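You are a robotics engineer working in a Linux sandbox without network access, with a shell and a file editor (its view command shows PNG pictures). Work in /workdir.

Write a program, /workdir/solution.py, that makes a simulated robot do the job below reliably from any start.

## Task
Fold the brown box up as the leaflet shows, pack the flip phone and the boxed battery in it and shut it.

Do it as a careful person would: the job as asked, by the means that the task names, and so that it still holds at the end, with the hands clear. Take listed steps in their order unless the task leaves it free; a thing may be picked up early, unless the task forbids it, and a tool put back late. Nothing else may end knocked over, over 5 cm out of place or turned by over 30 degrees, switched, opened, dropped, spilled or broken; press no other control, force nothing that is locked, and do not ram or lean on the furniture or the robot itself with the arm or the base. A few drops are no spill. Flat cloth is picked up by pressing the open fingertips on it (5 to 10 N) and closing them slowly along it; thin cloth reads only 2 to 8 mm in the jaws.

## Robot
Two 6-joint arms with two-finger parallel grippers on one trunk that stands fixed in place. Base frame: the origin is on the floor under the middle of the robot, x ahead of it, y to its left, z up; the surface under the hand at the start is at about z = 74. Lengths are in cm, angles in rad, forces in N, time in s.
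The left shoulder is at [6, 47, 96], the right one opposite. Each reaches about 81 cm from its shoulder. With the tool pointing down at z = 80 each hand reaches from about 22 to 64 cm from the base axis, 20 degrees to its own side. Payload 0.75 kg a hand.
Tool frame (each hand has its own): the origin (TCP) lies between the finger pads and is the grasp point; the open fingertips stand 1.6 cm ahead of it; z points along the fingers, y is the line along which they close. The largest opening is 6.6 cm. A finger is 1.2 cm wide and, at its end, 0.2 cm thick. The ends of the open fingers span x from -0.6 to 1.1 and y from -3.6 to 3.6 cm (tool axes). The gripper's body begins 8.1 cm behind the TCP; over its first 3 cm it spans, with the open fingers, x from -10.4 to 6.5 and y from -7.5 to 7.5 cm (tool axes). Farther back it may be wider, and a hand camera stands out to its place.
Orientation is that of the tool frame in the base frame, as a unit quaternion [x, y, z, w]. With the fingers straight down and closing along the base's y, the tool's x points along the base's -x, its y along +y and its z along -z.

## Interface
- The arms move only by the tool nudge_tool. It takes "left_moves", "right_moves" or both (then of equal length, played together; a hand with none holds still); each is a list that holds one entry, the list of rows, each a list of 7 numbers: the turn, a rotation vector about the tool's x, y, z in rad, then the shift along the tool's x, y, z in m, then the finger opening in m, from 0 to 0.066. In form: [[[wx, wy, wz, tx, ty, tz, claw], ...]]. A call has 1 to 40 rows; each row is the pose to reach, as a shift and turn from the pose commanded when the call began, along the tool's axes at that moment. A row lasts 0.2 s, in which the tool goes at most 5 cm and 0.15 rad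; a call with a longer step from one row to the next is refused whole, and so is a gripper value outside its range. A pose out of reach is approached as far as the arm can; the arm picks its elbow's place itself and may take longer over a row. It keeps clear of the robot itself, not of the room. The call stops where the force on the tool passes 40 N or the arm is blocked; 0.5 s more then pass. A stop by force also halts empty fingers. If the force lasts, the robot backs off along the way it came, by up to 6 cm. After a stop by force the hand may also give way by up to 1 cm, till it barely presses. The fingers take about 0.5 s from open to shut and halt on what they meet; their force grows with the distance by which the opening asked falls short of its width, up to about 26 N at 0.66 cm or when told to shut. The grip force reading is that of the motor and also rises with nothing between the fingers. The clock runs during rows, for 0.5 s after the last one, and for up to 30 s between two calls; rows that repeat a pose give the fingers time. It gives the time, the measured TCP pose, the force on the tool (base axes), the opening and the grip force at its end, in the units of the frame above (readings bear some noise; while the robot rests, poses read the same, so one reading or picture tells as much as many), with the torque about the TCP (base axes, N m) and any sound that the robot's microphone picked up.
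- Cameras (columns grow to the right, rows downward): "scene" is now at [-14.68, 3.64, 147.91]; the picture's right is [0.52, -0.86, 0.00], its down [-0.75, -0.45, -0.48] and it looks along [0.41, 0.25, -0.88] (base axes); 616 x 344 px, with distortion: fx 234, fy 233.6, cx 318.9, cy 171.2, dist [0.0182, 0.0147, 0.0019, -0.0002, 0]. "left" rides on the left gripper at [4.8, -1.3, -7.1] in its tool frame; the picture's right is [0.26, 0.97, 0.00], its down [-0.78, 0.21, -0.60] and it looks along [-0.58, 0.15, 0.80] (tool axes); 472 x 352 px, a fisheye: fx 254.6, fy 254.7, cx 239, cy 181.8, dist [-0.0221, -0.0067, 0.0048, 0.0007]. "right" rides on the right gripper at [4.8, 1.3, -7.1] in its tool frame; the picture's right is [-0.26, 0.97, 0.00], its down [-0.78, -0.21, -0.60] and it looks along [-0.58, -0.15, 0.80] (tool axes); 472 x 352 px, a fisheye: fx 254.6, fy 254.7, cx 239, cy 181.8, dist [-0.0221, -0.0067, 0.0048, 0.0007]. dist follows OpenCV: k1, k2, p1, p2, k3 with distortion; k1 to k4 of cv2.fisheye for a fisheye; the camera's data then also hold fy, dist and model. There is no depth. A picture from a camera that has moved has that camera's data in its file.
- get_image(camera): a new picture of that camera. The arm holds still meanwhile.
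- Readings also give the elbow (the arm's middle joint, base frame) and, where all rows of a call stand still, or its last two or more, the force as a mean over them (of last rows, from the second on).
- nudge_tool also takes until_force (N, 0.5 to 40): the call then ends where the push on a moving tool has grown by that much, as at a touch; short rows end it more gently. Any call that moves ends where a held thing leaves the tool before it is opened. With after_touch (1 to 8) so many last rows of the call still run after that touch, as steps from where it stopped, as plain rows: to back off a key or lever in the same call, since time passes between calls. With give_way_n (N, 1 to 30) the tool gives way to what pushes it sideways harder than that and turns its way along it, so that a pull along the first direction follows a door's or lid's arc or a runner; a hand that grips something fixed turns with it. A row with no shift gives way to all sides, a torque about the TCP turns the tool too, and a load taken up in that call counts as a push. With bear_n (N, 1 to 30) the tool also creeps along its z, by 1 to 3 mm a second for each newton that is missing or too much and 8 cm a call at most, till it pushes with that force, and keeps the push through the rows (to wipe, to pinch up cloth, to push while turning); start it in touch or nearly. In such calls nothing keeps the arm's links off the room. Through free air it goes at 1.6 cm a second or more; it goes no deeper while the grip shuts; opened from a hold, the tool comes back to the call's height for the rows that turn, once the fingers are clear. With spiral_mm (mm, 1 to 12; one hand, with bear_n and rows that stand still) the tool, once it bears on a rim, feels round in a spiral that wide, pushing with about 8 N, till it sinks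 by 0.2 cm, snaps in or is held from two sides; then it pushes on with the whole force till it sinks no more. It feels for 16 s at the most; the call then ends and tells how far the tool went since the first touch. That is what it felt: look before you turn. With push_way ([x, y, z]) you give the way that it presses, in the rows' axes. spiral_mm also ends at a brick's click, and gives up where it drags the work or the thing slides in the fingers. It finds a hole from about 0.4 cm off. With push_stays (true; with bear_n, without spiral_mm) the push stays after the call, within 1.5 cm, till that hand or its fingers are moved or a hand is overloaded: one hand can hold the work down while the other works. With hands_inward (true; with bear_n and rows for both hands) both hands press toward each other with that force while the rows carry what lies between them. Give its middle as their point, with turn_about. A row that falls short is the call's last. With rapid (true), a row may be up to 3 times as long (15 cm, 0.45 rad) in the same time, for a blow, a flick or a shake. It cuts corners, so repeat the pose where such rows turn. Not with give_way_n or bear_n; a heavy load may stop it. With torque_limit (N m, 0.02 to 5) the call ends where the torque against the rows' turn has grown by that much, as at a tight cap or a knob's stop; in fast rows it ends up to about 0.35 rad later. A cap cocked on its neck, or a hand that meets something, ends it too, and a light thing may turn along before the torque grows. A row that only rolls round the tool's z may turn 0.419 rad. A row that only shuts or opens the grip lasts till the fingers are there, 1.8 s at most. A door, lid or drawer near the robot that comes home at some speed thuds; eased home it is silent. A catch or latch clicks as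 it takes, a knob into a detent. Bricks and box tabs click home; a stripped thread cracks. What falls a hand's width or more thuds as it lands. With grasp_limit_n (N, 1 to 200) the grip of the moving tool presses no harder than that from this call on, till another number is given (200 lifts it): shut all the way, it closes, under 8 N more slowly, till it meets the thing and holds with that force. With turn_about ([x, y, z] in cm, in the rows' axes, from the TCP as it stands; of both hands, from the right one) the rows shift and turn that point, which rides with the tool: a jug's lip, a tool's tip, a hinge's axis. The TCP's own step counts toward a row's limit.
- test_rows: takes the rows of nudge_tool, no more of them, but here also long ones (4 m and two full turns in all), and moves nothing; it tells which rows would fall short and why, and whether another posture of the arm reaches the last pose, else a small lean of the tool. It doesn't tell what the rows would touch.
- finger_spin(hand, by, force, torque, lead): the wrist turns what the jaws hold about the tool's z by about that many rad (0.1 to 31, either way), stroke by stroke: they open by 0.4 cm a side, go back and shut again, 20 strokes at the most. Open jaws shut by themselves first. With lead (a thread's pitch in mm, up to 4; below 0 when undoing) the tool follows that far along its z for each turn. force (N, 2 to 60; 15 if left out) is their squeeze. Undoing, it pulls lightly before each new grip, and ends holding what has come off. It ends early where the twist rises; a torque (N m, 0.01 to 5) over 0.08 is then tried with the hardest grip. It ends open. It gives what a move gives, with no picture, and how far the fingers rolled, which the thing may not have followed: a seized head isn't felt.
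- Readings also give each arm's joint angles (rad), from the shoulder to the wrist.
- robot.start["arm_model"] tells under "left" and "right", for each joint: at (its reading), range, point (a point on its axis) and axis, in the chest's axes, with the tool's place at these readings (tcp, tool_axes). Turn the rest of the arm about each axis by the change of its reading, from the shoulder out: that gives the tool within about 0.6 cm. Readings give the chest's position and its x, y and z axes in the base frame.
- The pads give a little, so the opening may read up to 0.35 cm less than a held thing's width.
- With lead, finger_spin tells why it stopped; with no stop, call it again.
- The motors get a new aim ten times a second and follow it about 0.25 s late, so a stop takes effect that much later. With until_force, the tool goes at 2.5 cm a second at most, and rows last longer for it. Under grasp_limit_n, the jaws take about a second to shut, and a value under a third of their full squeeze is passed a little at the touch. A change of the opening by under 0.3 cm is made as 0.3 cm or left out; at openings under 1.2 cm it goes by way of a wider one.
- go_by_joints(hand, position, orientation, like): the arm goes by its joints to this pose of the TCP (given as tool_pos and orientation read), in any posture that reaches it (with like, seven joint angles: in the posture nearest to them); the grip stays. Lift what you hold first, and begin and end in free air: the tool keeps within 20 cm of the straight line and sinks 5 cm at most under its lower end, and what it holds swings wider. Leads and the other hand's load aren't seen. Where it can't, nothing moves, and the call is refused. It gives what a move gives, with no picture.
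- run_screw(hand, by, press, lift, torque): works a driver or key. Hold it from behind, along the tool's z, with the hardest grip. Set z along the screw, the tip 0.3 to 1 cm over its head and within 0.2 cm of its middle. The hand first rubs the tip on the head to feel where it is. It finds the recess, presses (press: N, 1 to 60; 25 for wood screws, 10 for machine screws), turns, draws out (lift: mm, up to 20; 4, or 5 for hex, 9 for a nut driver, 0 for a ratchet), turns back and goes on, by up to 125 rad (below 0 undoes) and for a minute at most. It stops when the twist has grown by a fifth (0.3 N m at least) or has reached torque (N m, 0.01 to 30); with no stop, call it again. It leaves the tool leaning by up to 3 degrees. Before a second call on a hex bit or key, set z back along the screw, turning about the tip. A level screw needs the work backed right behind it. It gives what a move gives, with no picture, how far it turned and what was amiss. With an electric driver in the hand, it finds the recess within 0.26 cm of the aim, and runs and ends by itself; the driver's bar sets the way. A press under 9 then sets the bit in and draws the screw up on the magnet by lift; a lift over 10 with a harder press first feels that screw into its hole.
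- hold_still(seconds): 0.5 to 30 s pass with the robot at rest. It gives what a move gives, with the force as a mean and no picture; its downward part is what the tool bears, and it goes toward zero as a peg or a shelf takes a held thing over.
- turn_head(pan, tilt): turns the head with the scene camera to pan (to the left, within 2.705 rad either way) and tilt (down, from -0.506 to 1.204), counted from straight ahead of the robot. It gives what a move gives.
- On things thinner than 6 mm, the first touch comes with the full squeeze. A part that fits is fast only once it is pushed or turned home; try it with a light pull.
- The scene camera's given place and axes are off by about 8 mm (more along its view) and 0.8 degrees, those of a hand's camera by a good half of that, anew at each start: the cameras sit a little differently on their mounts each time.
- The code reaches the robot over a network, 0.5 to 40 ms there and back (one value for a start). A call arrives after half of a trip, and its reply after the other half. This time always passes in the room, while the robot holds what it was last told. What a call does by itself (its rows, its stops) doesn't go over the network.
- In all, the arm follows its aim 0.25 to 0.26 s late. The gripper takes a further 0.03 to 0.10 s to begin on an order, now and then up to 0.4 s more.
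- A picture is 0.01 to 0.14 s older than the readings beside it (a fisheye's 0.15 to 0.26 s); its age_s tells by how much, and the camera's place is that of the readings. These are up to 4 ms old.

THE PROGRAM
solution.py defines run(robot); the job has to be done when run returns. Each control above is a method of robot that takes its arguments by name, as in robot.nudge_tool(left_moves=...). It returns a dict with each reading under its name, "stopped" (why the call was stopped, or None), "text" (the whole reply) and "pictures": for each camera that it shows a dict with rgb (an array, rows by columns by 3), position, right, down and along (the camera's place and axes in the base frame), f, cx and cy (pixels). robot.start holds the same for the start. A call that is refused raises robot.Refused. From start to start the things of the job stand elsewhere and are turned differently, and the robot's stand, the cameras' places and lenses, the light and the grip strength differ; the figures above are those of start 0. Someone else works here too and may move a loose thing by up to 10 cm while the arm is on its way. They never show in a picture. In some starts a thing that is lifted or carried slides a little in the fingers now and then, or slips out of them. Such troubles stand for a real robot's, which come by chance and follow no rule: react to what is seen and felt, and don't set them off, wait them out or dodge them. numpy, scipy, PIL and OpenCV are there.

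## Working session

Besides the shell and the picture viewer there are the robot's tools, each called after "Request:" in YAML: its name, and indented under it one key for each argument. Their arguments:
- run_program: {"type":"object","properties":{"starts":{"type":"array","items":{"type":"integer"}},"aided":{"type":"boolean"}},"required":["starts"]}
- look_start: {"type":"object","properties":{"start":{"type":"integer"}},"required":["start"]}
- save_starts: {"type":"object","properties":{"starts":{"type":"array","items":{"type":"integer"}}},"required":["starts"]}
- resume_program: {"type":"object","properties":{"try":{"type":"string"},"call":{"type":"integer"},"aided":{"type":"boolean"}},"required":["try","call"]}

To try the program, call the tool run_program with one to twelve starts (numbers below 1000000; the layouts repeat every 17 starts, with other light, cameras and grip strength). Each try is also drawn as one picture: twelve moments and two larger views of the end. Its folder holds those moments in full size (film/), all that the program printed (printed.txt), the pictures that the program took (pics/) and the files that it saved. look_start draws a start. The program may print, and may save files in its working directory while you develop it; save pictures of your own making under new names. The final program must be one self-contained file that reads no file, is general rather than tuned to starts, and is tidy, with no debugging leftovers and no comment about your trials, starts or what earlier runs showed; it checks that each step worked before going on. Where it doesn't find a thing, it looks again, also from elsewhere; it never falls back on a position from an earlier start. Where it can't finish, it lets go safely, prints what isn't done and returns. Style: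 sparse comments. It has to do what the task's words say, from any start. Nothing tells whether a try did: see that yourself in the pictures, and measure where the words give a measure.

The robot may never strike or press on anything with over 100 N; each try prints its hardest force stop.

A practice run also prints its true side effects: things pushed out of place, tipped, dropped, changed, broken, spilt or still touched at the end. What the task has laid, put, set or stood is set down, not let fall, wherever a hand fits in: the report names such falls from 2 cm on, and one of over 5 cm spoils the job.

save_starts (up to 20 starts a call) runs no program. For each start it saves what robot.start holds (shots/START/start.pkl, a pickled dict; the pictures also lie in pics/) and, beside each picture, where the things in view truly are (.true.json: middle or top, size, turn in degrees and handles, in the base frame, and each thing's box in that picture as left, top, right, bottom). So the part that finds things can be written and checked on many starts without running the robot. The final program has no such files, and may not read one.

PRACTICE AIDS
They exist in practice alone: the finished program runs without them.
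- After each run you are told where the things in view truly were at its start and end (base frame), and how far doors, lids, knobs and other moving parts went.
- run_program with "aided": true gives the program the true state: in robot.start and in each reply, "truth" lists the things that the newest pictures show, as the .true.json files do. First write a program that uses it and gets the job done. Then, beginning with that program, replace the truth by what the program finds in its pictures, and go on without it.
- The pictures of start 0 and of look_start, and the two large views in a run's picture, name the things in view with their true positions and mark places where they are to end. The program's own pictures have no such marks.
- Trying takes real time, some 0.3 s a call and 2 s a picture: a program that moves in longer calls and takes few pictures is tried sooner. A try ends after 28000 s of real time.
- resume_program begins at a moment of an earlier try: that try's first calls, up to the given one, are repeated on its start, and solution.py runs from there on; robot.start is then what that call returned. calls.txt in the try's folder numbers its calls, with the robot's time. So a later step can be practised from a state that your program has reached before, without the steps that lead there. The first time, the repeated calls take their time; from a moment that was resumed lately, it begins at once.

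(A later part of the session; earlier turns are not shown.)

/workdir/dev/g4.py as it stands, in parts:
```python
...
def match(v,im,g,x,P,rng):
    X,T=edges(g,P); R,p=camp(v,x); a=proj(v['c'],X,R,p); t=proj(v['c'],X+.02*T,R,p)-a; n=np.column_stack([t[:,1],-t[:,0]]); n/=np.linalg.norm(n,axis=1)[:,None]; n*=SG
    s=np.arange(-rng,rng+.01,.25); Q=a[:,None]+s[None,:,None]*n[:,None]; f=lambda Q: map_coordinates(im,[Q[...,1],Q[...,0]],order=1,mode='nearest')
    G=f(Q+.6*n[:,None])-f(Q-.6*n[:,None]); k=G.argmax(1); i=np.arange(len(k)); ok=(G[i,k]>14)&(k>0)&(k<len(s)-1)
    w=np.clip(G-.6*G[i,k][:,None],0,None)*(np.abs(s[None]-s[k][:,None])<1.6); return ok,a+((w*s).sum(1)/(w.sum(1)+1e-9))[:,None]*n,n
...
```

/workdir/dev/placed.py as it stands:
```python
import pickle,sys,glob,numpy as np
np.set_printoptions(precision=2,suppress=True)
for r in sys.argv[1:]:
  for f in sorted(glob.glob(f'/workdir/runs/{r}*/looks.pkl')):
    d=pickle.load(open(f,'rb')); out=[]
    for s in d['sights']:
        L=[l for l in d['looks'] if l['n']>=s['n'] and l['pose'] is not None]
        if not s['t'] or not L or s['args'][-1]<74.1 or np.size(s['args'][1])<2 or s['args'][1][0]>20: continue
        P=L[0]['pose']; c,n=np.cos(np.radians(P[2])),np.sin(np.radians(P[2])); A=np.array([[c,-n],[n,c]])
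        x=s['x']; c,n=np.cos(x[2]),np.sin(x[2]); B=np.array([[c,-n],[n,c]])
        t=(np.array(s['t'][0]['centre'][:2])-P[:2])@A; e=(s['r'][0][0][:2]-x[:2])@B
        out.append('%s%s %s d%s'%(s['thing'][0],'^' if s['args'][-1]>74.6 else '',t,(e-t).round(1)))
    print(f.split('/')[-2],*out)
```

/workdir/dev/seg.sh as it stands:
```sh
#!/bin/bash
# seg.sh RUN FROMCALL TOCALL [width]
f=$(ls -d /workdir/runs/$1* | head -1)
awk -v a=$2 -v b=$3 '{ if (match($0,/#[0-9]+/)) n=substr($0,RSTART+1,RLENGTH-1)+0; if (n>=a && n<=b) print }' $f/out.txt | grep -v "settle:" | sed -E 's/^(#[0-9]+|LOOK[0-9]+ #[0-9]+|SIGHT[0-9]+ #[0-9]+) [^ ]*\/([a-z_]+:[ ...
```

```bash
cd /workdir && cat > dev/sum.sh <<'EOF'
#!/bin/bash
for d in /workdir/runs/$1*; do echo "== $(basename $d)"; grep -E "TROUBLE|FAILED|CRASH|END|GAVE|   ! .*(limit|block|reach|thud|crack)" $d/out.txt | sed -E "s/'where:[0-9]+', //g; s/\(the readings.*one//; s/; the commanded pose is now the measured one//; s/'//g" | cut -c1-${2:-190} | head -${3:-9}
python3 - $d <<'PY'
import re,sys
n={}; cur=None
for l in open(sys.argv[1]+'/out.txt'):
    m=re.match(r'MARK (fold_(?:ls|rs|rlW|llW|lf|front))\.',l)
    if m: cur=m[1][5:]
    if re.match(r'LOOK\d+ \S+ \S*bend:\d+ ',l): n[cur]=n.get(cur,0)+1
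print('   passes',n)
PY
done
EOF
bash dev/sum.sh 053; python3 dev/placed.py 053
```

```text
== 053_start27
   ! #105 stopped in row 4 (left hand): the force on the tool passed its limit at 40 N 
TROUBLE #105 stopped in row 4 (left hand): the force on the tool passed its limit at 40 N  [fold_sides:1243, fold:1237, bend:1217, path:215]
   ! #131 stopped in row 10 (left hand): the force on the tool passed its limit at 40 N 
TROUBLE #131 stopped in row 10 (left hand): the force on the tool passed its limit at 40 N  [fold_sides:1243, fold:1237, bend:1214, path:215]
LOOK25 #175 es:1244/fold:1234/move_box:1130/carry_box:1119 FAILED [0.14 0.21] dpose [-7.2  1.2 11.6] lfe=0(-15.2) ls=12(+85.2) lbe=1(-16.5)
LOOK29 #187 es:1244/fold:1234/move_box:1130/carry_box:1119 FAILED [0.13 0.21] dpose [-7.1  1.3 11.2] lfe=0(-2.7) ls=12(+84.7) lbe=1(-16.4)
LOOK33 #198 es:1244/fold:1234/move_box:1130/carry_box:1119 FAILED [0.14 0.21] dpose [-7.   1.3 11.3] ls=12(+84.5) lbe=1(-15.7)
LOOK37 #209 es:1244/fold:1234/move_box:1130/carry_box:1119 FAILED [0.14 0.21] dpose [-7.1  1.3 11.3] ls=12(+84.4) lbe=1(-15.8)
LOOK41 #221 es:1244/fold:1234/move_box:1130/carry_box:1119 FAILED [0.15 0.25] dpose [-3.8  1.5 10.4] ls=12(+84.0) lbe=1(-15.9)
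   passes {'ls': 5}
== 053_start28
LOOK83 #580 639/move_box:1130/carry_box:1109/approach:1028 FAILED [0.4  0.99] dpose [0.6 0.5 0. ] wt=94(-3.5) iw=85(+3.4)
TROUBLE #633 the jaws missed the flip phone [pack_things:1642, pack:1619, take:1550]
END t=1054 {rs: 90, rbe: 89, lbe: 89, rfe: 90, ls: 90, llW: 94, rlW: 94, lfe: 90, bw: 87, fw: 89, wt: 94, l: 94, iw: 85, lf: 85}
   passes {'ls': 5, 'rs': 5, 'front': 2, 'rlW': 3, 'llW': 4, 'lf': 5}
== 053_start29
   ! #482 left hand out of reach, approached as far as the arm can: row 1 (row 1: the arm cant take that pose from this posture; short by 0.0 cm and 0.07 rad)
   ! #509 left hand out of reach, approached as far as the arm can: row 1 (row 1: the arm cant take that pose from this posture; short by 0.0 cm and 0.052 rad)
   ! #517 stopped in row 9 (left hand): the force on the tool passed its limit at 42 N 
TROUBLE #517 stopped in row 9 (left hand): the force on the tool passed its limit at 42 N  [fold_lid_flaps:1247, fold:1237, bend:1192, path:215]
   ! #536 left hand out of reach, approached as far as the arm can: row 1 (row 1: the arm cant take that pose from this posture; short by 0.0 cm and 0.052 rad)
   ! #562 left hand out of reach, approached as far as the arm can: row 1 (row 1: the arm cant take that pose from this posture; short by 0.0 cm and 0.052 rad)
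   ! #570 stopped in row 9 (left hand): the force on the tool passed its limit at 41 N 
TROUBLE #570 stopped in row 9 (left hand): the force on the tool passed its limit at 41 N  [fold_lid_flaps:1247, fold:1237, bend:1192, path:215]
   ! #589 left hand out of reach, approached as far as the arm can: row 1 (row 1: the arm cant take that pose from this posture; short by 0.0 cm and 0.052 rad)
   passes {'ls': 5, 'rs': 5, 'front': 4, 'rlW': 13}
== 053_start32
   ! #136 stopped in row 1 (left hand): the force on the tool passed its limit at 40 N 
TROUBLE #136 stopped in row 1 (left hand): the force on the tool passed its limit at 40 N  [fold_sides:1243, fold:1237, bend:1221, path:215]
END t=1119 {rfe: 90, rs: 90, fw: 89, wt: 94, iw: 85, rbe: 89, bw: 87, rlW: 92, lfe: 90, ls: 90, lbe: 89, l: 94, llW: 95, lf: 86}
   passes {'ls': 4, 'rs': 7, 'front': 4, 'rlW': 4, 'llW': 3, 'lf': 2}
== 053_start33
   ! #471 left hand out of reach, approached as far as the arm can: row 1 (row 1: the arm cant take that pose from this posture; short by 0.0 cm and 0.052 rad)
   ! #481 stopped in row 5 (left hand): the force on the tool passed its limit at 40 N 
TROUBLE #481 stopped in row 5 (left hand): the force on the tool passed its limit at 40 N  [fold_lid_flaps:1247, fold:1237, bend:1214, path:215]
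END t=1057 {iw: 85, rfe: 90, wt: 94, fw: 89, rs: 90, lfe: 90, lbe: 89, llW: 91, ls: 90, rbe: 89, bw: 87, l: 94, lf: 85, rlW: 88}
   passes {'ls': 4, 'rs': 6, 'front': 2, 'rlW': 4, 'llW': 3, 'lf': 3}
== 053_start34
   ! #490 left hand out of reach, approached as far as the arm can: row 1 (row 1: the arm cant take that pose from this posture; short by 0.0 cm and 0.07 rad)
   ! #498 stopped in row 9 (left hand): the force on the tool passed its limit at 41 N 
TROUBLE #498 stopped in row 9 (left hand): the force on the tool passed its limit at 41 N  [fold_lid_flaps:1247, fold:1237, bend:1192, path:215]
   ! #517 left hand out of reach, approached as far as the arm can: row 1 (row 1: the arm cant take that pose from this posture; short by 0.0 cm and 0.052 rad)
   ! #525 stopped in row 9 (left hand): the force on the tool passed its limit at 43 N 
TROUBLE #525 stopped in row 9 (left hand): the force on the tool passed its limit at 43 N  [fold_lid_flaps:1247, fold:1237, bend:1192, path:215]
END t=1132 {rbe: 89, rs: 90, rlW: 100, rfe: 90, ls: 90, lbe: 89, bw: 87, lfe: 90, l: 94, fw: 89, llW: 95, wt: 94, iw: 85, lf: 85}
   passes {'ls': 5, 'rs': 5, 'front': 3, 'rlW': 6, 'llW': 3, 'lf': 3}
053_start27
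053_start28 b^ [ 0.38 -4.69] d[-0.   0.1] b [ 0.82 -4.71] d[-0.3 -0.7] f^ [0.96 3.18] d[-0.4  0.5] f [0.13 1.8 ] d[ 0. -0.]
053_start29
053_start32 b^ [ 0.26 -4.59] d[0.1 0. ] b [ 0.38 -4.79] d[ 0.  -0.6] f^ [0.24 3.7 ] d[ 0.1 -0.2] f [-0.03  1.9 ] d[ 0.  -0.1]
053_start33 b^ [ 0.24 -4.59] d[-0.3  0.1] b [ 0.28 -4.7 ] d[-0.1 -0.7] f^ [0.14 3.6 ] d[0.  0.3] f [0.16 2.2 ] d[0. 0.]
053_start34 b^ [ 0.16 -4.7 ] d[-0.1  0.2] b [ 0.48 -4.49] d[-0.1 -0.6] f^ [0.24 3.2 ] d[ 0.1 -0.1] f [0.27 1.8 ] d[-0.1  0.2]
```

```bash
cd /workdir && bash dev/seg.sh 053_start27 72 165 150 | sed -E 's/ (rfe|lfe|lbe|rbe)=[-0-9]+(\([-+.0-9]+\))?//g' | grep -v "withdraw\|travel" | head -70
```

```text
#72 drag:1084 l [-4.9 -4 0.2] e [-0.2 -0.2 -0.1] g0.00 F [7 -2 4] box[38.2 16.4 -12 ]
#73 drag:1086 l [-4.7 -4.2 8.4] e [-0.1 0 0 ] g6.61 F [-1 1 -4] 
LOOK13 #75 slide_box:1094 ok [0.98 1 ] dpose [-0.1 0.6 -0.3]
LOOK14 #78 approach:1028 ok [0.96 0.99] dpose [-0.1 0.7 -0.3]
#79 bend:1190 l [1.4 7.2 1.3] e [-0.1 -0.2 0.1] g6.61 F [0 -0 2] 
#82 bend:1192 l [1.3 7.6 0.2] e [-0.2 0.2 -0.1] g6.52 F [-1 -3 20] 
#83 bend:1194 l [1.3 7.8 0.2] e [-0.2 0.4 -0.1] g5.62 F [-4 16 22] box[38.4 16.5 -12 ]
#84 bend:1202 l [1.1 6.3 0.1] e [-0.4 -1.7 -0.1] g4.81 F [-4 8 17] ls=3 box[37.7 14.6 -12 ]
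#85 bend:1204 l [1.2 6.5 -0 ] e [-0.3 -1.5 -0.3] g4.16 F [-1 0 19] ls=32 box[37.8 14.4 -11 ]
#86 bend:1221 l [1.5 7.2 6.2] e [-0 0.2 -0.3] g6.61 F [2 -1 -5] ls=11
LOOK15 #88 bend:1224 ok [0.99 0.98] dpose [-0.2 0.6 -0 ] ls=11(+2.8)
MARK move_box.1 88 t=108
#89 bend:1190 l [1.4 7.4 2.1] e [-0.1 0.1 -0.1] g6.61 F [0 -1 2] 
#92 bend:1192 l [1.5 7.3 0.3] e [0 0 0] g6.61 F [3 -4 14] 
#93 bend:1194 l [1.4 7.5 0.2] e [-0.1 0.2 -0 ] g5.94 F [-3 1 17] box[37.8 14.6 -11 ]
#94 bend:1202 l [1.3 7.6 0.2] e [-0.2 0.1 -0.1] g5.92 F [-8 5 20] ls=14
#95 bend:1204 l [1.6 8 -0 ] e [0.1 0.5 -0.3] g4.00 F [-1 10 19] ls=49 box[37.8 13.8 -9 ]
#96 bend:1221 l [1.5 8.4 6.3] e [-0 -0 -0.2] g6.57 F [4 -4 -4] ls=25
LOOK16 #98 bend:1224 ok [1 0.97] dpose [-0.2 0.6 -0.2] ls=25(+3.3)
MARK move_box.2 98 t=123
#99 bend:1190 l [1.4 6.8 3.1] e [-0.1 -0.1 -0.1] g6.57 F [-6 5 2] 
#102 bend:1192 l [1.5 7.3 0.2] e [0 0.3 -0.1] g6.61 F [2 -2 15] 
#103 bend:1194 l [1.4 7.4 0.2] e [-0.1 0.5 -0.1] g5.47 F [-5 2 18] box[37.7 14 -9 ]
#104 bend:1214 l [1.9 8.6 0.9] e [0.4 0.8 0.6] g3.44 F [-6 17 31] ls=62 box[38 12.3 -7 ]
 ! #105 stopped in row 4 (left hand): the force on the tool passed its limit at 40 N (the readings are from after the stop); the commanded pose is now
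#105 bend:1217 l [2.2 8.2 2.9] e [0 0 0] g4.34 F [-1 -1 6] ls=32 box[38 12 -7]
TROUBLE #105 stopped in row 4 (left hand): the force on the tool passed its limit at 40 N (the readings are from after the stop); the commanded pose i
LOOK17 #113 recover:1807 ok [0.85 0.97 0.89] dpose [-0.1 0.6 0.3] ls=32(+29.0)
MARK fold_sides.1 113 t=141
MARK fold_ls.1 113 t=141
MARK move_box.3 113 t=141
LOOK18 #116 approach:1028 ok [0.67 0.89] dpose [-0.1 0.6 0.2] ls=32(+28.7)
#117 bend:1190 l [1.6 5.3 5.1] e [0.1 -0.1 0.1] g6.57 F [1 -1 3] 
#120 bend:1192 l [1.6 5.5 0.2] e [0.1 0.1 -0.1] g6.50 F [5 -6 13] ls=0
#121 bend:1194 l [1.5 5.8 0.1] e [-0 0.4 -0.1] g5.38 F [-4 4 17] 
#122 bend:1214 l [1.5 6 -0 ] e [0 -0.1 -0.3] g1.84 F [-4 10 20] ls=12 box[38.1 12.1 -7 ]
#123 bend:1217 l [1.6 6 0.1] e [0.1 -0.1 -0.1] g1.39 F [7 -1 16] 
#125 bend:1221 l [1.5 6.3 6.2] e [0 0.1 -0.3] g6.59 F [6 -5 -4] 
LOOK19 #127 bend:1224 ok [0.91 0.96] dpose [-0.1 0.6 -0.1] ls=13(+27.7)
MARK move_box.4 127 t=177
#128 bend:1190 l [1.6 6.5 4.1] e [0.1 -0 0.1] g6.59 F [1 -1 3] 
#129 bend:1192 l [1.4 6.6 0.2] e [-0.1 0.1 -0.1] g6.61 F [-4 0 18] box[38 11.9 -7 ]
#130 bend:1194 l [1.4 7 0.1] e [-0.1 0.5 -0.2] g6.41 F [-1 1 22] 
 ! #131 stopped in row 10 (left hand): the force on the tool passed its limit at 40 N (the readings are from after the stop); the commanded pose is no
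#131 bend:1214 l [2.2 7.9 3.3] e [0 0 0] g6.01 F [3 -4 5] ls=31 box[38.6 11.2 -5 ]
TROUBLE #131 stopped in row 10 (left hand): the force on the tool passed its limit at 40 N (the readings are from after the stop); the commanded pose 
LOOK20 #139 recover:1807 ok [0.8 0.98 0.91] dpose [-0.1 0.6 0.7] ls=31(+27.0)
MARK fold_sides.2 139 t=194
MARK fold_ls.2 139 t=194
MARK move_box.5 139 t=194
LOOK21 #142 approach:1028 ok [0.64 0.92] dpose [-0.1 0.6 0.6] ls=31(+26.4)
#143 bend:1190 l [1.5 5.5 4.8] e [0 -0.1 0 ] g6.59 F [1 0 3] 
#144 bend:1192 l [1.4 5.7 0.2] e [-0.1 0.2 -0.1] g6.52 F [1 -4 15] ls=-0
#145 bend:1194 l [1.3 5.9 0.1] e [-0.2 0.3 -0.2] g5.38 F [-6 5 19] box[38.6 11.2 -5 ]
#146 bend:1214 l [1.4 6.2 -0.1] e [-0.1 -0 -0.4] g1.67 F [-6 12 22] ls=13 box[38.7 11.6 -5 ]
#147 bend:1217 l [1.5 6.2 0.1] e [-0 0 -0.1] g1.24 F [5 -1 16] 
#149 bend:1221 l [1.4 6.6 6.2] e [-0.1 0.3 -0.3] g6.61 F [7 -6 -5] box[38.6 11.4 -5 ]
LOOK22 #151 bend:1224 ok [0.85 0.96] dpose [-0.1 0.6 -0.1] ls=13(+28.9)
MARK move_box.6 151 t=229
#152 bend:1190 l [1.9 6.7 4.1] e [0.4 0.3 0.1] g6.61 F [1 -1 3] 
#155 bend:1192 l [1 6.4 0.1] e [-0.5 0 -0.1] g6.61 F [0 -2 17] ls=0
#156 bend:1194 l [0.9 6.4 0.1] e [-0.6 0.1 -0.2] g5.42 F [-7 5 19] 
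#157 bend:1214 l [1.1 6.6 0.1] e [-0.4 -0.2 -0.2] g2.02 F [-7 11 23] ls=12 box[38.7 11.6 -5 ]
#158 bend:1217 l [1 6.6 0.2] e [-0.5 -0.2 -0.1] g1.22 F [0 4 15] 
#160 bend:1221 l [1.3 6.7 6.4] e [-0.2 0.1 -0.1] g6.59 F [7 -5 -3] box[38.8 11.2 -5 ]
LOOK23 #162 bend:1224 ok [1 0.76] dpose [-0.1 0.6 -0.2] ls=12(+85.1)
MARK fold_rs.0 162 t=258
MARK move_box.7 162 t=258
LOOK24 #165 approach:1028 ok [0.83 0.8 ] dpose [-0.1 0.6 -0.2] ls=12(+84.7)
```

```bash
cd /workdir && f=runs/053_start29/out.txt; awk '{ if (match($0,/#[0-9]+/)) n=substr($0,RSTART+1,RLENGTH-1)+0; if (n>=470 && n<=520) print }' $f | sed -E 's/^(#[0-9]+|LOOK[0-9]+ #[0-9]+) [^ ]*\/([a-z_]+:[0-9]+) /\1 \2 /; s/\[ +/[/g; s/ +/ /g; s/\. / /g; s/\.\]/]/g' | cut -c1-130; tail -n +1 runs/053_start29/calls.txt | sed -n '478,484p' | cut -c1-250
```

```text
#470 bend:1192 l [16.1 -5.8 0.2] e [-0.1 0.2 -0.1] g6.61 F [-2 2 19] 
#471 bend:1194 l [16.1 -5.8 0.2] e [-0.1 0.2 -0.1] g6.04 F [-3 2 12] 
#472 bend:1202 l [16.1 -5.7 0.2] e [-0.1 0.1 -0.1] g5.89 F [5 -3 11] rlW=25
#473 bend:1204 l [16.3 -5.2 -0.1] e [0.1 0.6 -0.4] g2.77 F [5 0 10] rlW=101 box[35.8 3.3 78 ]
#474 bend:1221 l [16.2 -5.7 6 ] e [0 0.1 -0.5] g6.57 F [-0 -1 -4] rlW=51 box[35.6 3.4 78 ]
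LOOK68 #476 bend:1224 ok [0.98 1 ] dpose [0.6 -0.3 0.1] rlW=51(-0.1)
MARK move_box.19 476 t=725
#477 bend:1190 l [16.4 -5.3 3.6] e [0.2 -0.1 -0.3] g6.57 F [11 -7 -4] 
#478 settle:228 l [16 -8.5 5.5] e [0.1 0.1 -0 ] g6.57 F [11 -7 -3] 
#479 bend:1192 l [16.3 -5 0.2] e [0.1 0.2 -0 ] g6.57 F [0 -1 13] 
#480 bend:1194 l [16.3 -5.1 0.2] e [0.1 0.2 -0.1] g5.21 F [6 -5 8] rlW=58 box[35.8 3.3 78 ]
#481 bend:1214 l [16.5 -4.8 0.2] e [0.3 0.6 -0.1] g2.47 F [5 1 18] rlW=131 box[35.6 3.3 80 ]
 ! #482 left hand out of reach, approached as far as the arm can: row 1 (row 1: the arm can't take that pose from this posture; sh
#482 bend:1217 l [16.6 -5.3 0.6] e [0.4 0.1 0.3] g2.58 F [-0 -0 1] rlW=128
#484 bend:1221 l [16.6 -3.3 5.9] e [0.4 1.7 -0.6] g6.61 F [-2 1 -4] rlW=72 box[34.7 3.3 82 ]
LOOK69 #486 bend:1224 ok [0.97 1 ] dpose [0.7 -0.2 0.3] rlW=72(+0.1)
MARK move_box.20 486 t=745
#488 travel:248 l [-0 9.4 8.4] e [-0 0.2 0.2] g6.61 F [4 -8 -3] 
LOOK70 #490 approach:1028 ok [1 1] dpose [0.7 -0.2 0.4]
#491 carry_box:1110 l [-0.2 9.3 7.4] e [-0.2 0.1 0.4] g4.48 F [0 -2 2] 
#492 settle:228 l [0 9.3 6.9] e [0 0.1 -0.1] g4.48 F [1 -2 3] 
#493 carry_box:1112 l [0.2 9.3 3.6] e [0.2 0.1 -0.2] g4.48 F [-0 -2 3] 
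#494 carry_box:1113 l [0.2 9.4 3.5] e [0.2 0.2 -0.3] g0.19 F [1 -3 6] 
#495 carry_box:1114 l [1.8 6 3.9] e [0.1 -0 -0.2] g0.19 F [-5 8 1] box[37.9 3.2 74 ]
#496 carry_box:1115 l [1.7 6 3.6] e [0.1 -0.1 -0.1] g3.50 F [-3 7 2] 
#497 carry_box:1116 l [1.9 6.1 7.9] e [0.2 0 -0.3] g6.57 F [-1 -1 -4] 
LOOK71 #499 carry_box:1119 ok [1 1] dpose [0.6 -0.2 0.2]
#500 travel:248 l [16.1 -8.4 7.8] e [0.1 0.2 -0.3] g6.57 F [-12 7 1] 
LOOK72 #502 approach:1028 ok [0.98 1 ] dpose [0.7 -0.3 0.3]
#503 bend:1190 l [16.1 -5.2 4.3] e [-0.1 -0 -0.2] g6.57 F [-10 7 1] 
#504 settle:228 l [16 -8.6 5.8] e [0 -0 -0.3] g6.57 F [10 -7 -3] 
#505 settle:228 l [16 -8.5 5.7] e [0.1 0.1 -0.3] g6.57 F [12 -8 -3] 
#506 bend:1192 l [16.3 -5.3 0.2] e [0.1 -0 -0 ] g6.61 F [1 -0 14] 
#507 bend:1194 l [16.4 -5.3 0.2] e [0.2 -0 -0.1] g4.07 F [3 -1 10] rlW=75 box[38.1 3.1 74 ]
#508 bend:1214 l [16.5 -5.3 0.1] e [0.3 0.3 -0.1] g2.28 F [-1 2 17] rlW=132 box[38.1 3.1 76 ]
 ! #509 left hand out of reach, approached as far as the arm can: row 1 (row 1: the arm can't take that pose from this posture; sh
#509 bend:1217 l [16.5 -6 0.7] e [0.3 -0.4 0.5] g2.36 F [-0 -1 0] rlW=127
#511 bend:1221 l [15.7 -3.1 8 ] e [-0.5 2.5 1.5] g6.57 F [1 -1 -4] rlW=75 box[37.1 2.7 79 ]
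LOOK73 #513 bend:1224 ok [0.98 1 ] dpose [0.6 -0.2 -0.5] rlW=75(+0.4)
MARK move_box.21 513 t=784
#514 bend:1190 l [15.7 -4.1 6.6] e [-0.5 1.2 2 ] g6.57 F [2 -1 3] 
#515 settle:228 l [15.7 -6.4 9.2] e [-0.2 2.1 3 ] g6.57 F [-6 5 0] 
#516 settle:228 l [16.8 -7 8 ] e [0.8 1.6 1.9] g6.57 F [-9 5 2] 
 ! #517 stopped in row 9 (left hand): the force on the tool passed its limit at 42 N (the readings are from after the stop); the c
#517 bend:1192 l [16.4 -9 2.6] e [0 0 0] g6.57 F [1 -1 2] box[38.6 1.7 78 ]
TROUBLE #517 stopped in row 9 (left hand): the force on the tool passed its limit at 42 N (the readings are from after the stop); 
#518 withdraw:1780 l [16.5 -9.1 2.5] e [0 -0.1 -0.1] g6.57 F [-10 2 21] 
#519 withdraw:1781 l [16.5 -9.1 2.5] e [0.1 -0.1 -0.1] g6.61 F [-10 3 21] 
#520 withdraw:1782 l [18.2 -8.6 9.5] e [1.4 -0.4 -2 ] g6.57 F [-1 0 -5] box[38.6 2 79 ]
478 727.0 s nudge_tool
479 729.2 s nudge_tool
480 730.6 s nudge_tool
481 732.7 s nudge_tool
482 733.9 s nudge_tool
483 740.4 s hold_still
484 744.8 s nudge_tool
```

```bash
cd /workdir && wc -l src/*.py && cat src/a_motion.py
```

```text
  361 src/a_motion.py
  450 src/b_vision.py
   58 src/c_things.py
  950 src/d_job.py
 1819 total
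"""Fold the brown mailer box, pack the flip phone and the boxed battery, and shut it.

Lengths are in cm and angles in degrees, except joint angles and rotation vectors.
The box frame has u toward the lid, v to the left of that and z up from the table.
"""
import re
from collections import namedtuple
from contextlib import suppress

import cv2
import numpy as np
from scipy.optimize import minimize
from scipy.spatial.transform import Rotation

TABLE = 74.0
UP = np.array([0.0, 0.0, 1.0])
ZERO = np.zeros(3)
rad = np.radians
norm = np.linalg.norm


class Trouble(Exception):
    """A step went wrong and may be tried again."""


class Failure(Exception):
    """The job cannot be finished."""


# ---------------------------------------------------------------- geometry

def sin(a):
    return np.sin(rad(a))


def cos(a):
    return np.cos(rad(a))


def wrap(a):
    return (a + 180) % 360 - 180


def unit(v):
    return np.asarray(v, float) / norm(v, axis=-1, keepdims=True)


def heading(a):
    return np.array([cos(a), sin(a), 0.0])


def rot(w):
    a = np.sqrt(w[0] * w[0] + w[1] * w[1] + w[2] * w[2])
    if a < 1e-12:
        return np.eye(3)
    K = np.array([[0, -w[2], w[1]], [w[2], 0, -w[0]], [-w[1], w[0], 0]]) / a
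    return np.eye(3) + np.sin(a) * K + (1 - np.cos(a)) * K @ K


def turn(axis, degrees):
    return rot(np.asarray(axis) * rad(degrees))


def rotvec(R):
    if np.trace(R) < 2.9:
        return Rotation.from_matrix(R).as_rotvec()
    return np.array([R[2, 1] - R[1, 2], R[0, 2] - R[2, 0], R[1, 0] - R[0, 1]]) * (9 - np.trace(R)) / 12


def ortho(R):
    u, _, vt = np.linalg.svd(R)
    return u @ vt


def frame(z, y):
    z = unit(z)
    y = unit(y - z * (y @ z))
    return np.column_stack([np.cross(y, z), y, z])


def slanted(way, elevation, roll=0):
    """Tool pointing along a level way and down by the elevation; at roll 0 the jaws are level."""
    return frame(way * cos(elevation) - UP * sin(elevation), np.cross(UP, way)) @ turn(UP, roll)


# ---------------------------------------------------------------- arms

JOINTS = [0, 1, 3, 4, 5, 6]
STIFFNESS = np.array([43, 265, 227, 10, 37, 10.4]) * 100
FRICTION = rad([0.25, 0.56, 0.52, 0.13, 0.15, 0.25])
OPEN = 6.6
TIP = np.array([0.25, 0.0, 1.6])

Aim = namedtuple('Aim', 'p R gap push tip')


def aim(p=None, R=None, gap=None, push=ZERO, tip=ZERO):
    """The tool point `tip` at p, pushing with a force; what is left out stays as it is."""
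    return Aim(None if p is None else p - R @ tip, R, gap, np.asarray(push, float), tip)


def fingertip(side, gap):
    return TIP + [0, side * gap / 2, 0]


def lowest(p, R, gap):
    return min((p + R @ fingertip(side, gap))[2] for side in (-1, 1)) - TABLE


class Chain:
    def __init__(self, start, side):
        model, chest = start['arm_model'][side], np.array(start['chest position'])
        self.at = np.array(model['at'])[JOINTS]
        self.range = np.array(model['range'])[JOINTS]
        self.points = np.array(model['point'])[JOINTS] + chest
        self.axes = unit(np.array(model['axis'])[JOINTS])
        self.tcp = np.array(model['tcp']) + chest
        self.R = ortho(np.array(model['tool_axes']).T)

    def forward(self, q):
        R, t = np.eye(3), ZERO
        points, axes = np.empty((6, 3)), np.empty((6, 3))
        for i in range(6):
            points[i], axes[i] = R @ self.points[i] + t, R @ self.axes[i]
            step = rot(axes[i] * (q[i] - self.at[i]))
            R, t = step @ R, step @ (t - points[i]) + points[i]
        return R @ self.tcp + t, R @ self.R, points, axes

    def pose(self, q):
        return self.forward(q)[:2]

    def torques(self, q, point, force):
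        points, axes = self.forward(q)[2:]
        return np.cross(axes, point - points) @ force

    def inverse(self, p, R, q, rounds=60):
        for _ in range(rounds):
            at, axes_at, points, axes = self.forward(q)
            error = np.r_[p - at, 20 * rotvec(R @ axes_at.T)]
            if norm(error) < 2e-3:
                break
            J = np.vstack([np.cross(axes, at - points).T, 20 * axes.T])
            step = np.linalg.solve(J.T @ J + 0.3 * np.eye(6), J.T @ error)
            q = np.clip(q + step * min(1, 0.3 / abs(step).max()), self.range[:, 0] + 0.03, self.range[:, 1] - 0.03)
        return q, norm(error)

    def posture(self, p, R, near):
        found = []
        for wrist in near[3:], (0, 1, 0), (0, 1, 2), (0, 1, -2), (1, 0.7, -2), (-1, 0.7, 2):
            q, error = self.inverse(p, R, np.r_[near[:3], wrist])
            if error < 0.02:
                found.append((abs(q - near).sum() + 3 * (abs(q[3]) > 1.9) + 3 * (q[4] < 0), q))
        return min(found, key=lambda f: f[0])[1] if found else None


class Hand:
    """Aims are true poses; the command lies beyond them by sag, friction, backlash and the wanted push."""

    def __init__(self, rig, side):
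        self.rig, self.side, self.chain = rig, side, Chain(rig.reading, side)
        self.offset, self.backlash, self.sag, self.way = np.zeros((4, 6))
        self.gap = float(np.clip(self.width(), 0, OPEN))
        self.adrift = True
        self.sync()

    def width(self):
        return self.rig.reading[self.side + '_gripper_width']

    def read_pose(self):
        reading = self.rig.reading
        return (np.array(reading[self.side + '_tool_pos']),
                Rotation.from_quat(reading[self.side + '_orientation']).as_matrix())

    def read_joints(self):
        q = np.array(self.rig.reading[self.side + '_joint angles'])[JOINTS]
        return self.chain.inverse(*self.read_pose(), q, 3)[0]

    def joints(self):
        return self.read_joints() + self.offset - self.backlash * self.way

    def at(self, tip=ZERO):
        p, R = self.chain.pose(self.joints())
        return p + R @ tip

    def sync(self):
        self.command, self.q = self.read_pose(), self.joints()
        self.p, self.R = self.chain.pose(self.q)
        self.load, self.push, self.tip = np.zeros(6), ZERO, ZERO

    def anchor(self):
        """Rows are relative, so the command is given in full at first and after a call that left it in doubt."""
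        p, R = self.command
        self.rig.call('go_by_joints', hand=self.side, position=p.tolist(),
                      orientation=Rotation.from_matrix(R).as_quat().tolist(),
                      like=list(self.rig.reading[self.side + '_joint angles']))
        self.adrift = False

    def reach(self, a, near):
        """Joint angles for an aim; where the arm is too short, the tool leans toward the shoulder."""
        point = a.p + a.R @ a.tip
        axis = unit(np.cross(self.chain.points[1] - point, a.R[:, 2]))
        for lean in range(0, 13, 2):
            leaning = aim(point, turn(axis, lean) @ a.R, a.gap, a.push, a.tip)
            q, error = self.chain.inverse(leaning.p, leaning.R, near)
            if error < 0.1:
                return leaning, q
        raise Trouble(f'the {self.side} hand cannot reach {point.round()}')

    def calibrate(self, offset, backlash):
        self.q = self.q + offset - self.offset - (backlash - self.backlash) * self.way
        self.offset, self.backlash = offset, backlash
        self.p, self.R = self.chain.pose(self.q)

    def path(self, aims, **options):
        self.rig.drive({self: aims}, **options)

    def shift(self, *steps, **options):
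        self.path([aim(self.p + step, self.R) for step in steps], touch=True, **options)

    def settle(self):
        for _ in range(2):
            if norm(self.at() - self.p) < 0.15:
                break
            error = self.q - self.joints()
            large = abs(error) > rad(0.1)
            self.sag = self.sag + np.where(large & (error * self.way > 0), 0.6 * error, 0)
            self.way = np.where(large, np.sign(error), self.way)
            self.path([aim()])

    def travel(self, goal, height=6.5, **options):
        """Go through free air with the fingertips at least so high over the table."""
        if norm(self.p - goal.p) < 4 and norm(rotvec(self.R @ goal.R.T)) < 0.4:
            return self.path([goal], hold=1, **options)
        rise = height - lowest(self.p, self.R, self.gap)
        if rise > 0.3:
            self.shift(UP * rise, **options)
        if self.adrift:
            with suppress(Trouble):
                self.anchor()
        above = max(0, height - lowest(goal.p, goal.R, goal.gap))
        end = self.chain.posture(goal.p + UP * above, goal.R, self.q)
        if end is None:
            raise Trouble(f'the {self.side} hand cannot reach {goal.p.round()}')
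        aims = []
        for q in np.linspace(self.q, end, int(abs(end - self.q).max() / 0.1) + 2)[1:]:
            p, R = self.chain.pose(q)
            aims.append(aim(p + UP * max(0, height - lowest(p, R, goal.gap)), R, goal.gap))
        self.path(aims, step=4.0, swing=0.135, hold=1, **options)
        if above:
            self.path([goal], hold=1, **options)


class Rig:
    def __init__(self, robot):
        self.robot, self.reading, self.clicks = robot, robot.start, 0
        self.left, self.right = Hand(self, 'left'), Hand(self, 'right')

    def call(self, name, **arguments):
        try:
            self.reading = getattr(self.robot, name)(**arguments)
        except self.robot.Refused as refusal:
            raise Trouble(f'{name} was refused: {refusal}')
        self.clicks += sum(line.count('click') for line in re.findall(r'heard:.*', self.reading['text']))

    def wait(self, seconds):
        self.call('hold_still', seconds=seconds)

    @staticmethod
    def interpolate(paths, step, swing):
        now = {hand: Aim(hand.p, hand.R, hand.gap, hand.push, hand.tip) for hand in paths}
        for k in range(max(map(len, paths.values()))):
            goal = {hand: Aim(*(old if new is None else new for new, old in zip(aims[min(k, len(aims) - 1)], now[hand])))
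                    for hand, aims in paths.items()}
            count = max(1, *(int(np.ceil(max(norm(goal[h].p - a.p) / step, norm(rotvec(a.R.T @ goal[h].R)) / swing,
                                             norm(goal[h].push - a.push) / 8 - 1) - 1e-6)) for h, a in now.items()))
            for f in np.arange(1, count + 1) / count:
                row = {}
                for hand, a in now.items():
                    b = goal[hand]
                    R, tip = a.R @ rot(rotvec(a.R.T @ b.R) * f), a.tip + (b.tip - a.tip) * f
                    point = (a.p + a.R @ a.tip) * (1 - f) + (b.p + b.R @ b.tip) * f
                    gap = a.gap + (b.gap - a.gap) * f
                    # narrow openings are asked for at once, as each change there goes by way of a wider one
                    gap = gap if gap > 1.3 else min(b.gap, 1.3)
                    row[hand] = Aim(point - R @ tip, R, gap, a.push + (b.push - a.push) * f, tip)
                yield row
            now = goal

    def plan(self, paths, step, swing):
        state = {hand: (hand.command, hand.q, hand.load, hand.way) for hand in paths}
        rows = []
        for aims in self.interpolate(paths, step, swing):
            before, count = dict(state), 1
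            for hand in paths:
                last, q0, load0, way = state[hand]
                a, q = hand.reach(aims[hand], q0)
                aims[hand] = a
                load = hand.chain.torques(q, a.p + a.R @ a.tip, a.push) / STIFFNESS
                way = np.clip(way + (q + load - q0 - load0) / rad(0.12), -1, 1)
                p, R = hand.chain.pose(q - hand.offset + hand.sag + (FRICTION + hand.backlash) * way + load)
                state[hand] = (p, R), q, load, way
                count = max(count, int(norm(p - last[0]) / 4.9) + 1, int(norm(rotvec(last[1].T @ R)) / 0.147) + 1)
            for f in np.arange(1, count + 1) / count:
                rows.append({h: (self.between(before[h][0], state[h][0], f), aims[h], state[h][1:]) for h in aims})
        return rows

    @staticmethod
    def between(a, b, f):
        return a[0] + (b[0] - a[0]) * f, a[1] @ rot(rotvec(a[1].T @ b[1]) * f)

    def send(self, rows, options):
        moves = {}
        for hand in rows[0]:
            p0, R0 = hand.command
            moves[hand.side + '_moves'] = [[
                np.r_[rotvec(R0.T @ R), R0.T @ (p - p0) / 100, np.clip(a.gap, 0, OPEN) / 100].tolist()
                for (p, R), a, _ in (row[hand] for row in rows)]]
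        self.call('nudge_tool', **moves, **options)
        for hand, (command, a, state) in rows[-1].items():
            hand.command = command
            hand.p, hand.R, hand.gap, hand.push, hand.tip = a
            hand.q, hand.load, hand.way = state

    def resumed(self, rows):
        """Rows that go on after a stop, which has reset the commands of both hands to where they are."""
        still = {h: (h.command, Aim(h.p, h.R, h.gap, h.push, h.tip), (h.q, h.load, h.way))
                 for h in (self.left, self.right)}
        rows = [{**still, **row} for row in rows]
        for hand in still:
            hand.command = hand.read_pose()
        return [{h: (self.between(h.command, r[0], 0.5), *r[1:]) for h, r in rows[0].items()}] + rows

    def drive(self, paths, step=3.0, swing=0.12, hold=0, touch=False, carry=False, **options):
        """Play the aims of one or both hands. Free moves also learn how far the joints sag."""
        before = {hand: hand.joints() for hand in paths}
        rows = self.plan(paths, step, swing)
        rows += [rows[-1]] * hold
        while rows:
            part, rows = rows[:40], rows[40:]
            self.send(part, options)
            why, text = self.reading['stopped'], self.reading['text']
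            if why and 'held thing left' in why and not carry:
                # a pinched flap that slides in the jaws is no reason to stop
                row = re.search(r'row (\d+)', text)
                rows = self.resumed(part[max(int(row[1]) - 2, 0) if row else -1:] + rows)
            elif why:
                for hand in self.left, self.right:
                    hand.sync()
                raise Trouble(why)
            for cm, angle in re.findall(r'short by ([\d.]+) cm and ([\d.]+) rad', text):
                for hand in paths:
                    hand.adrift = True
                if float(cm) > 1.3 or float(angle) > 0.15:
                    raise Trouble('a pose was out of reach')
        for hand in paths:
            if not touch and not hand.push.any():
                q = hand.joints()
                moved = ((q - before[hand]) * hand.way > rad(0.2)) & (abs(hand.way) > 0.9)
                hand.sag = np.clip(hand.sag + np.where(moved, 0.5 * (hand.q - q), 0), -0.06, 0.06)
```

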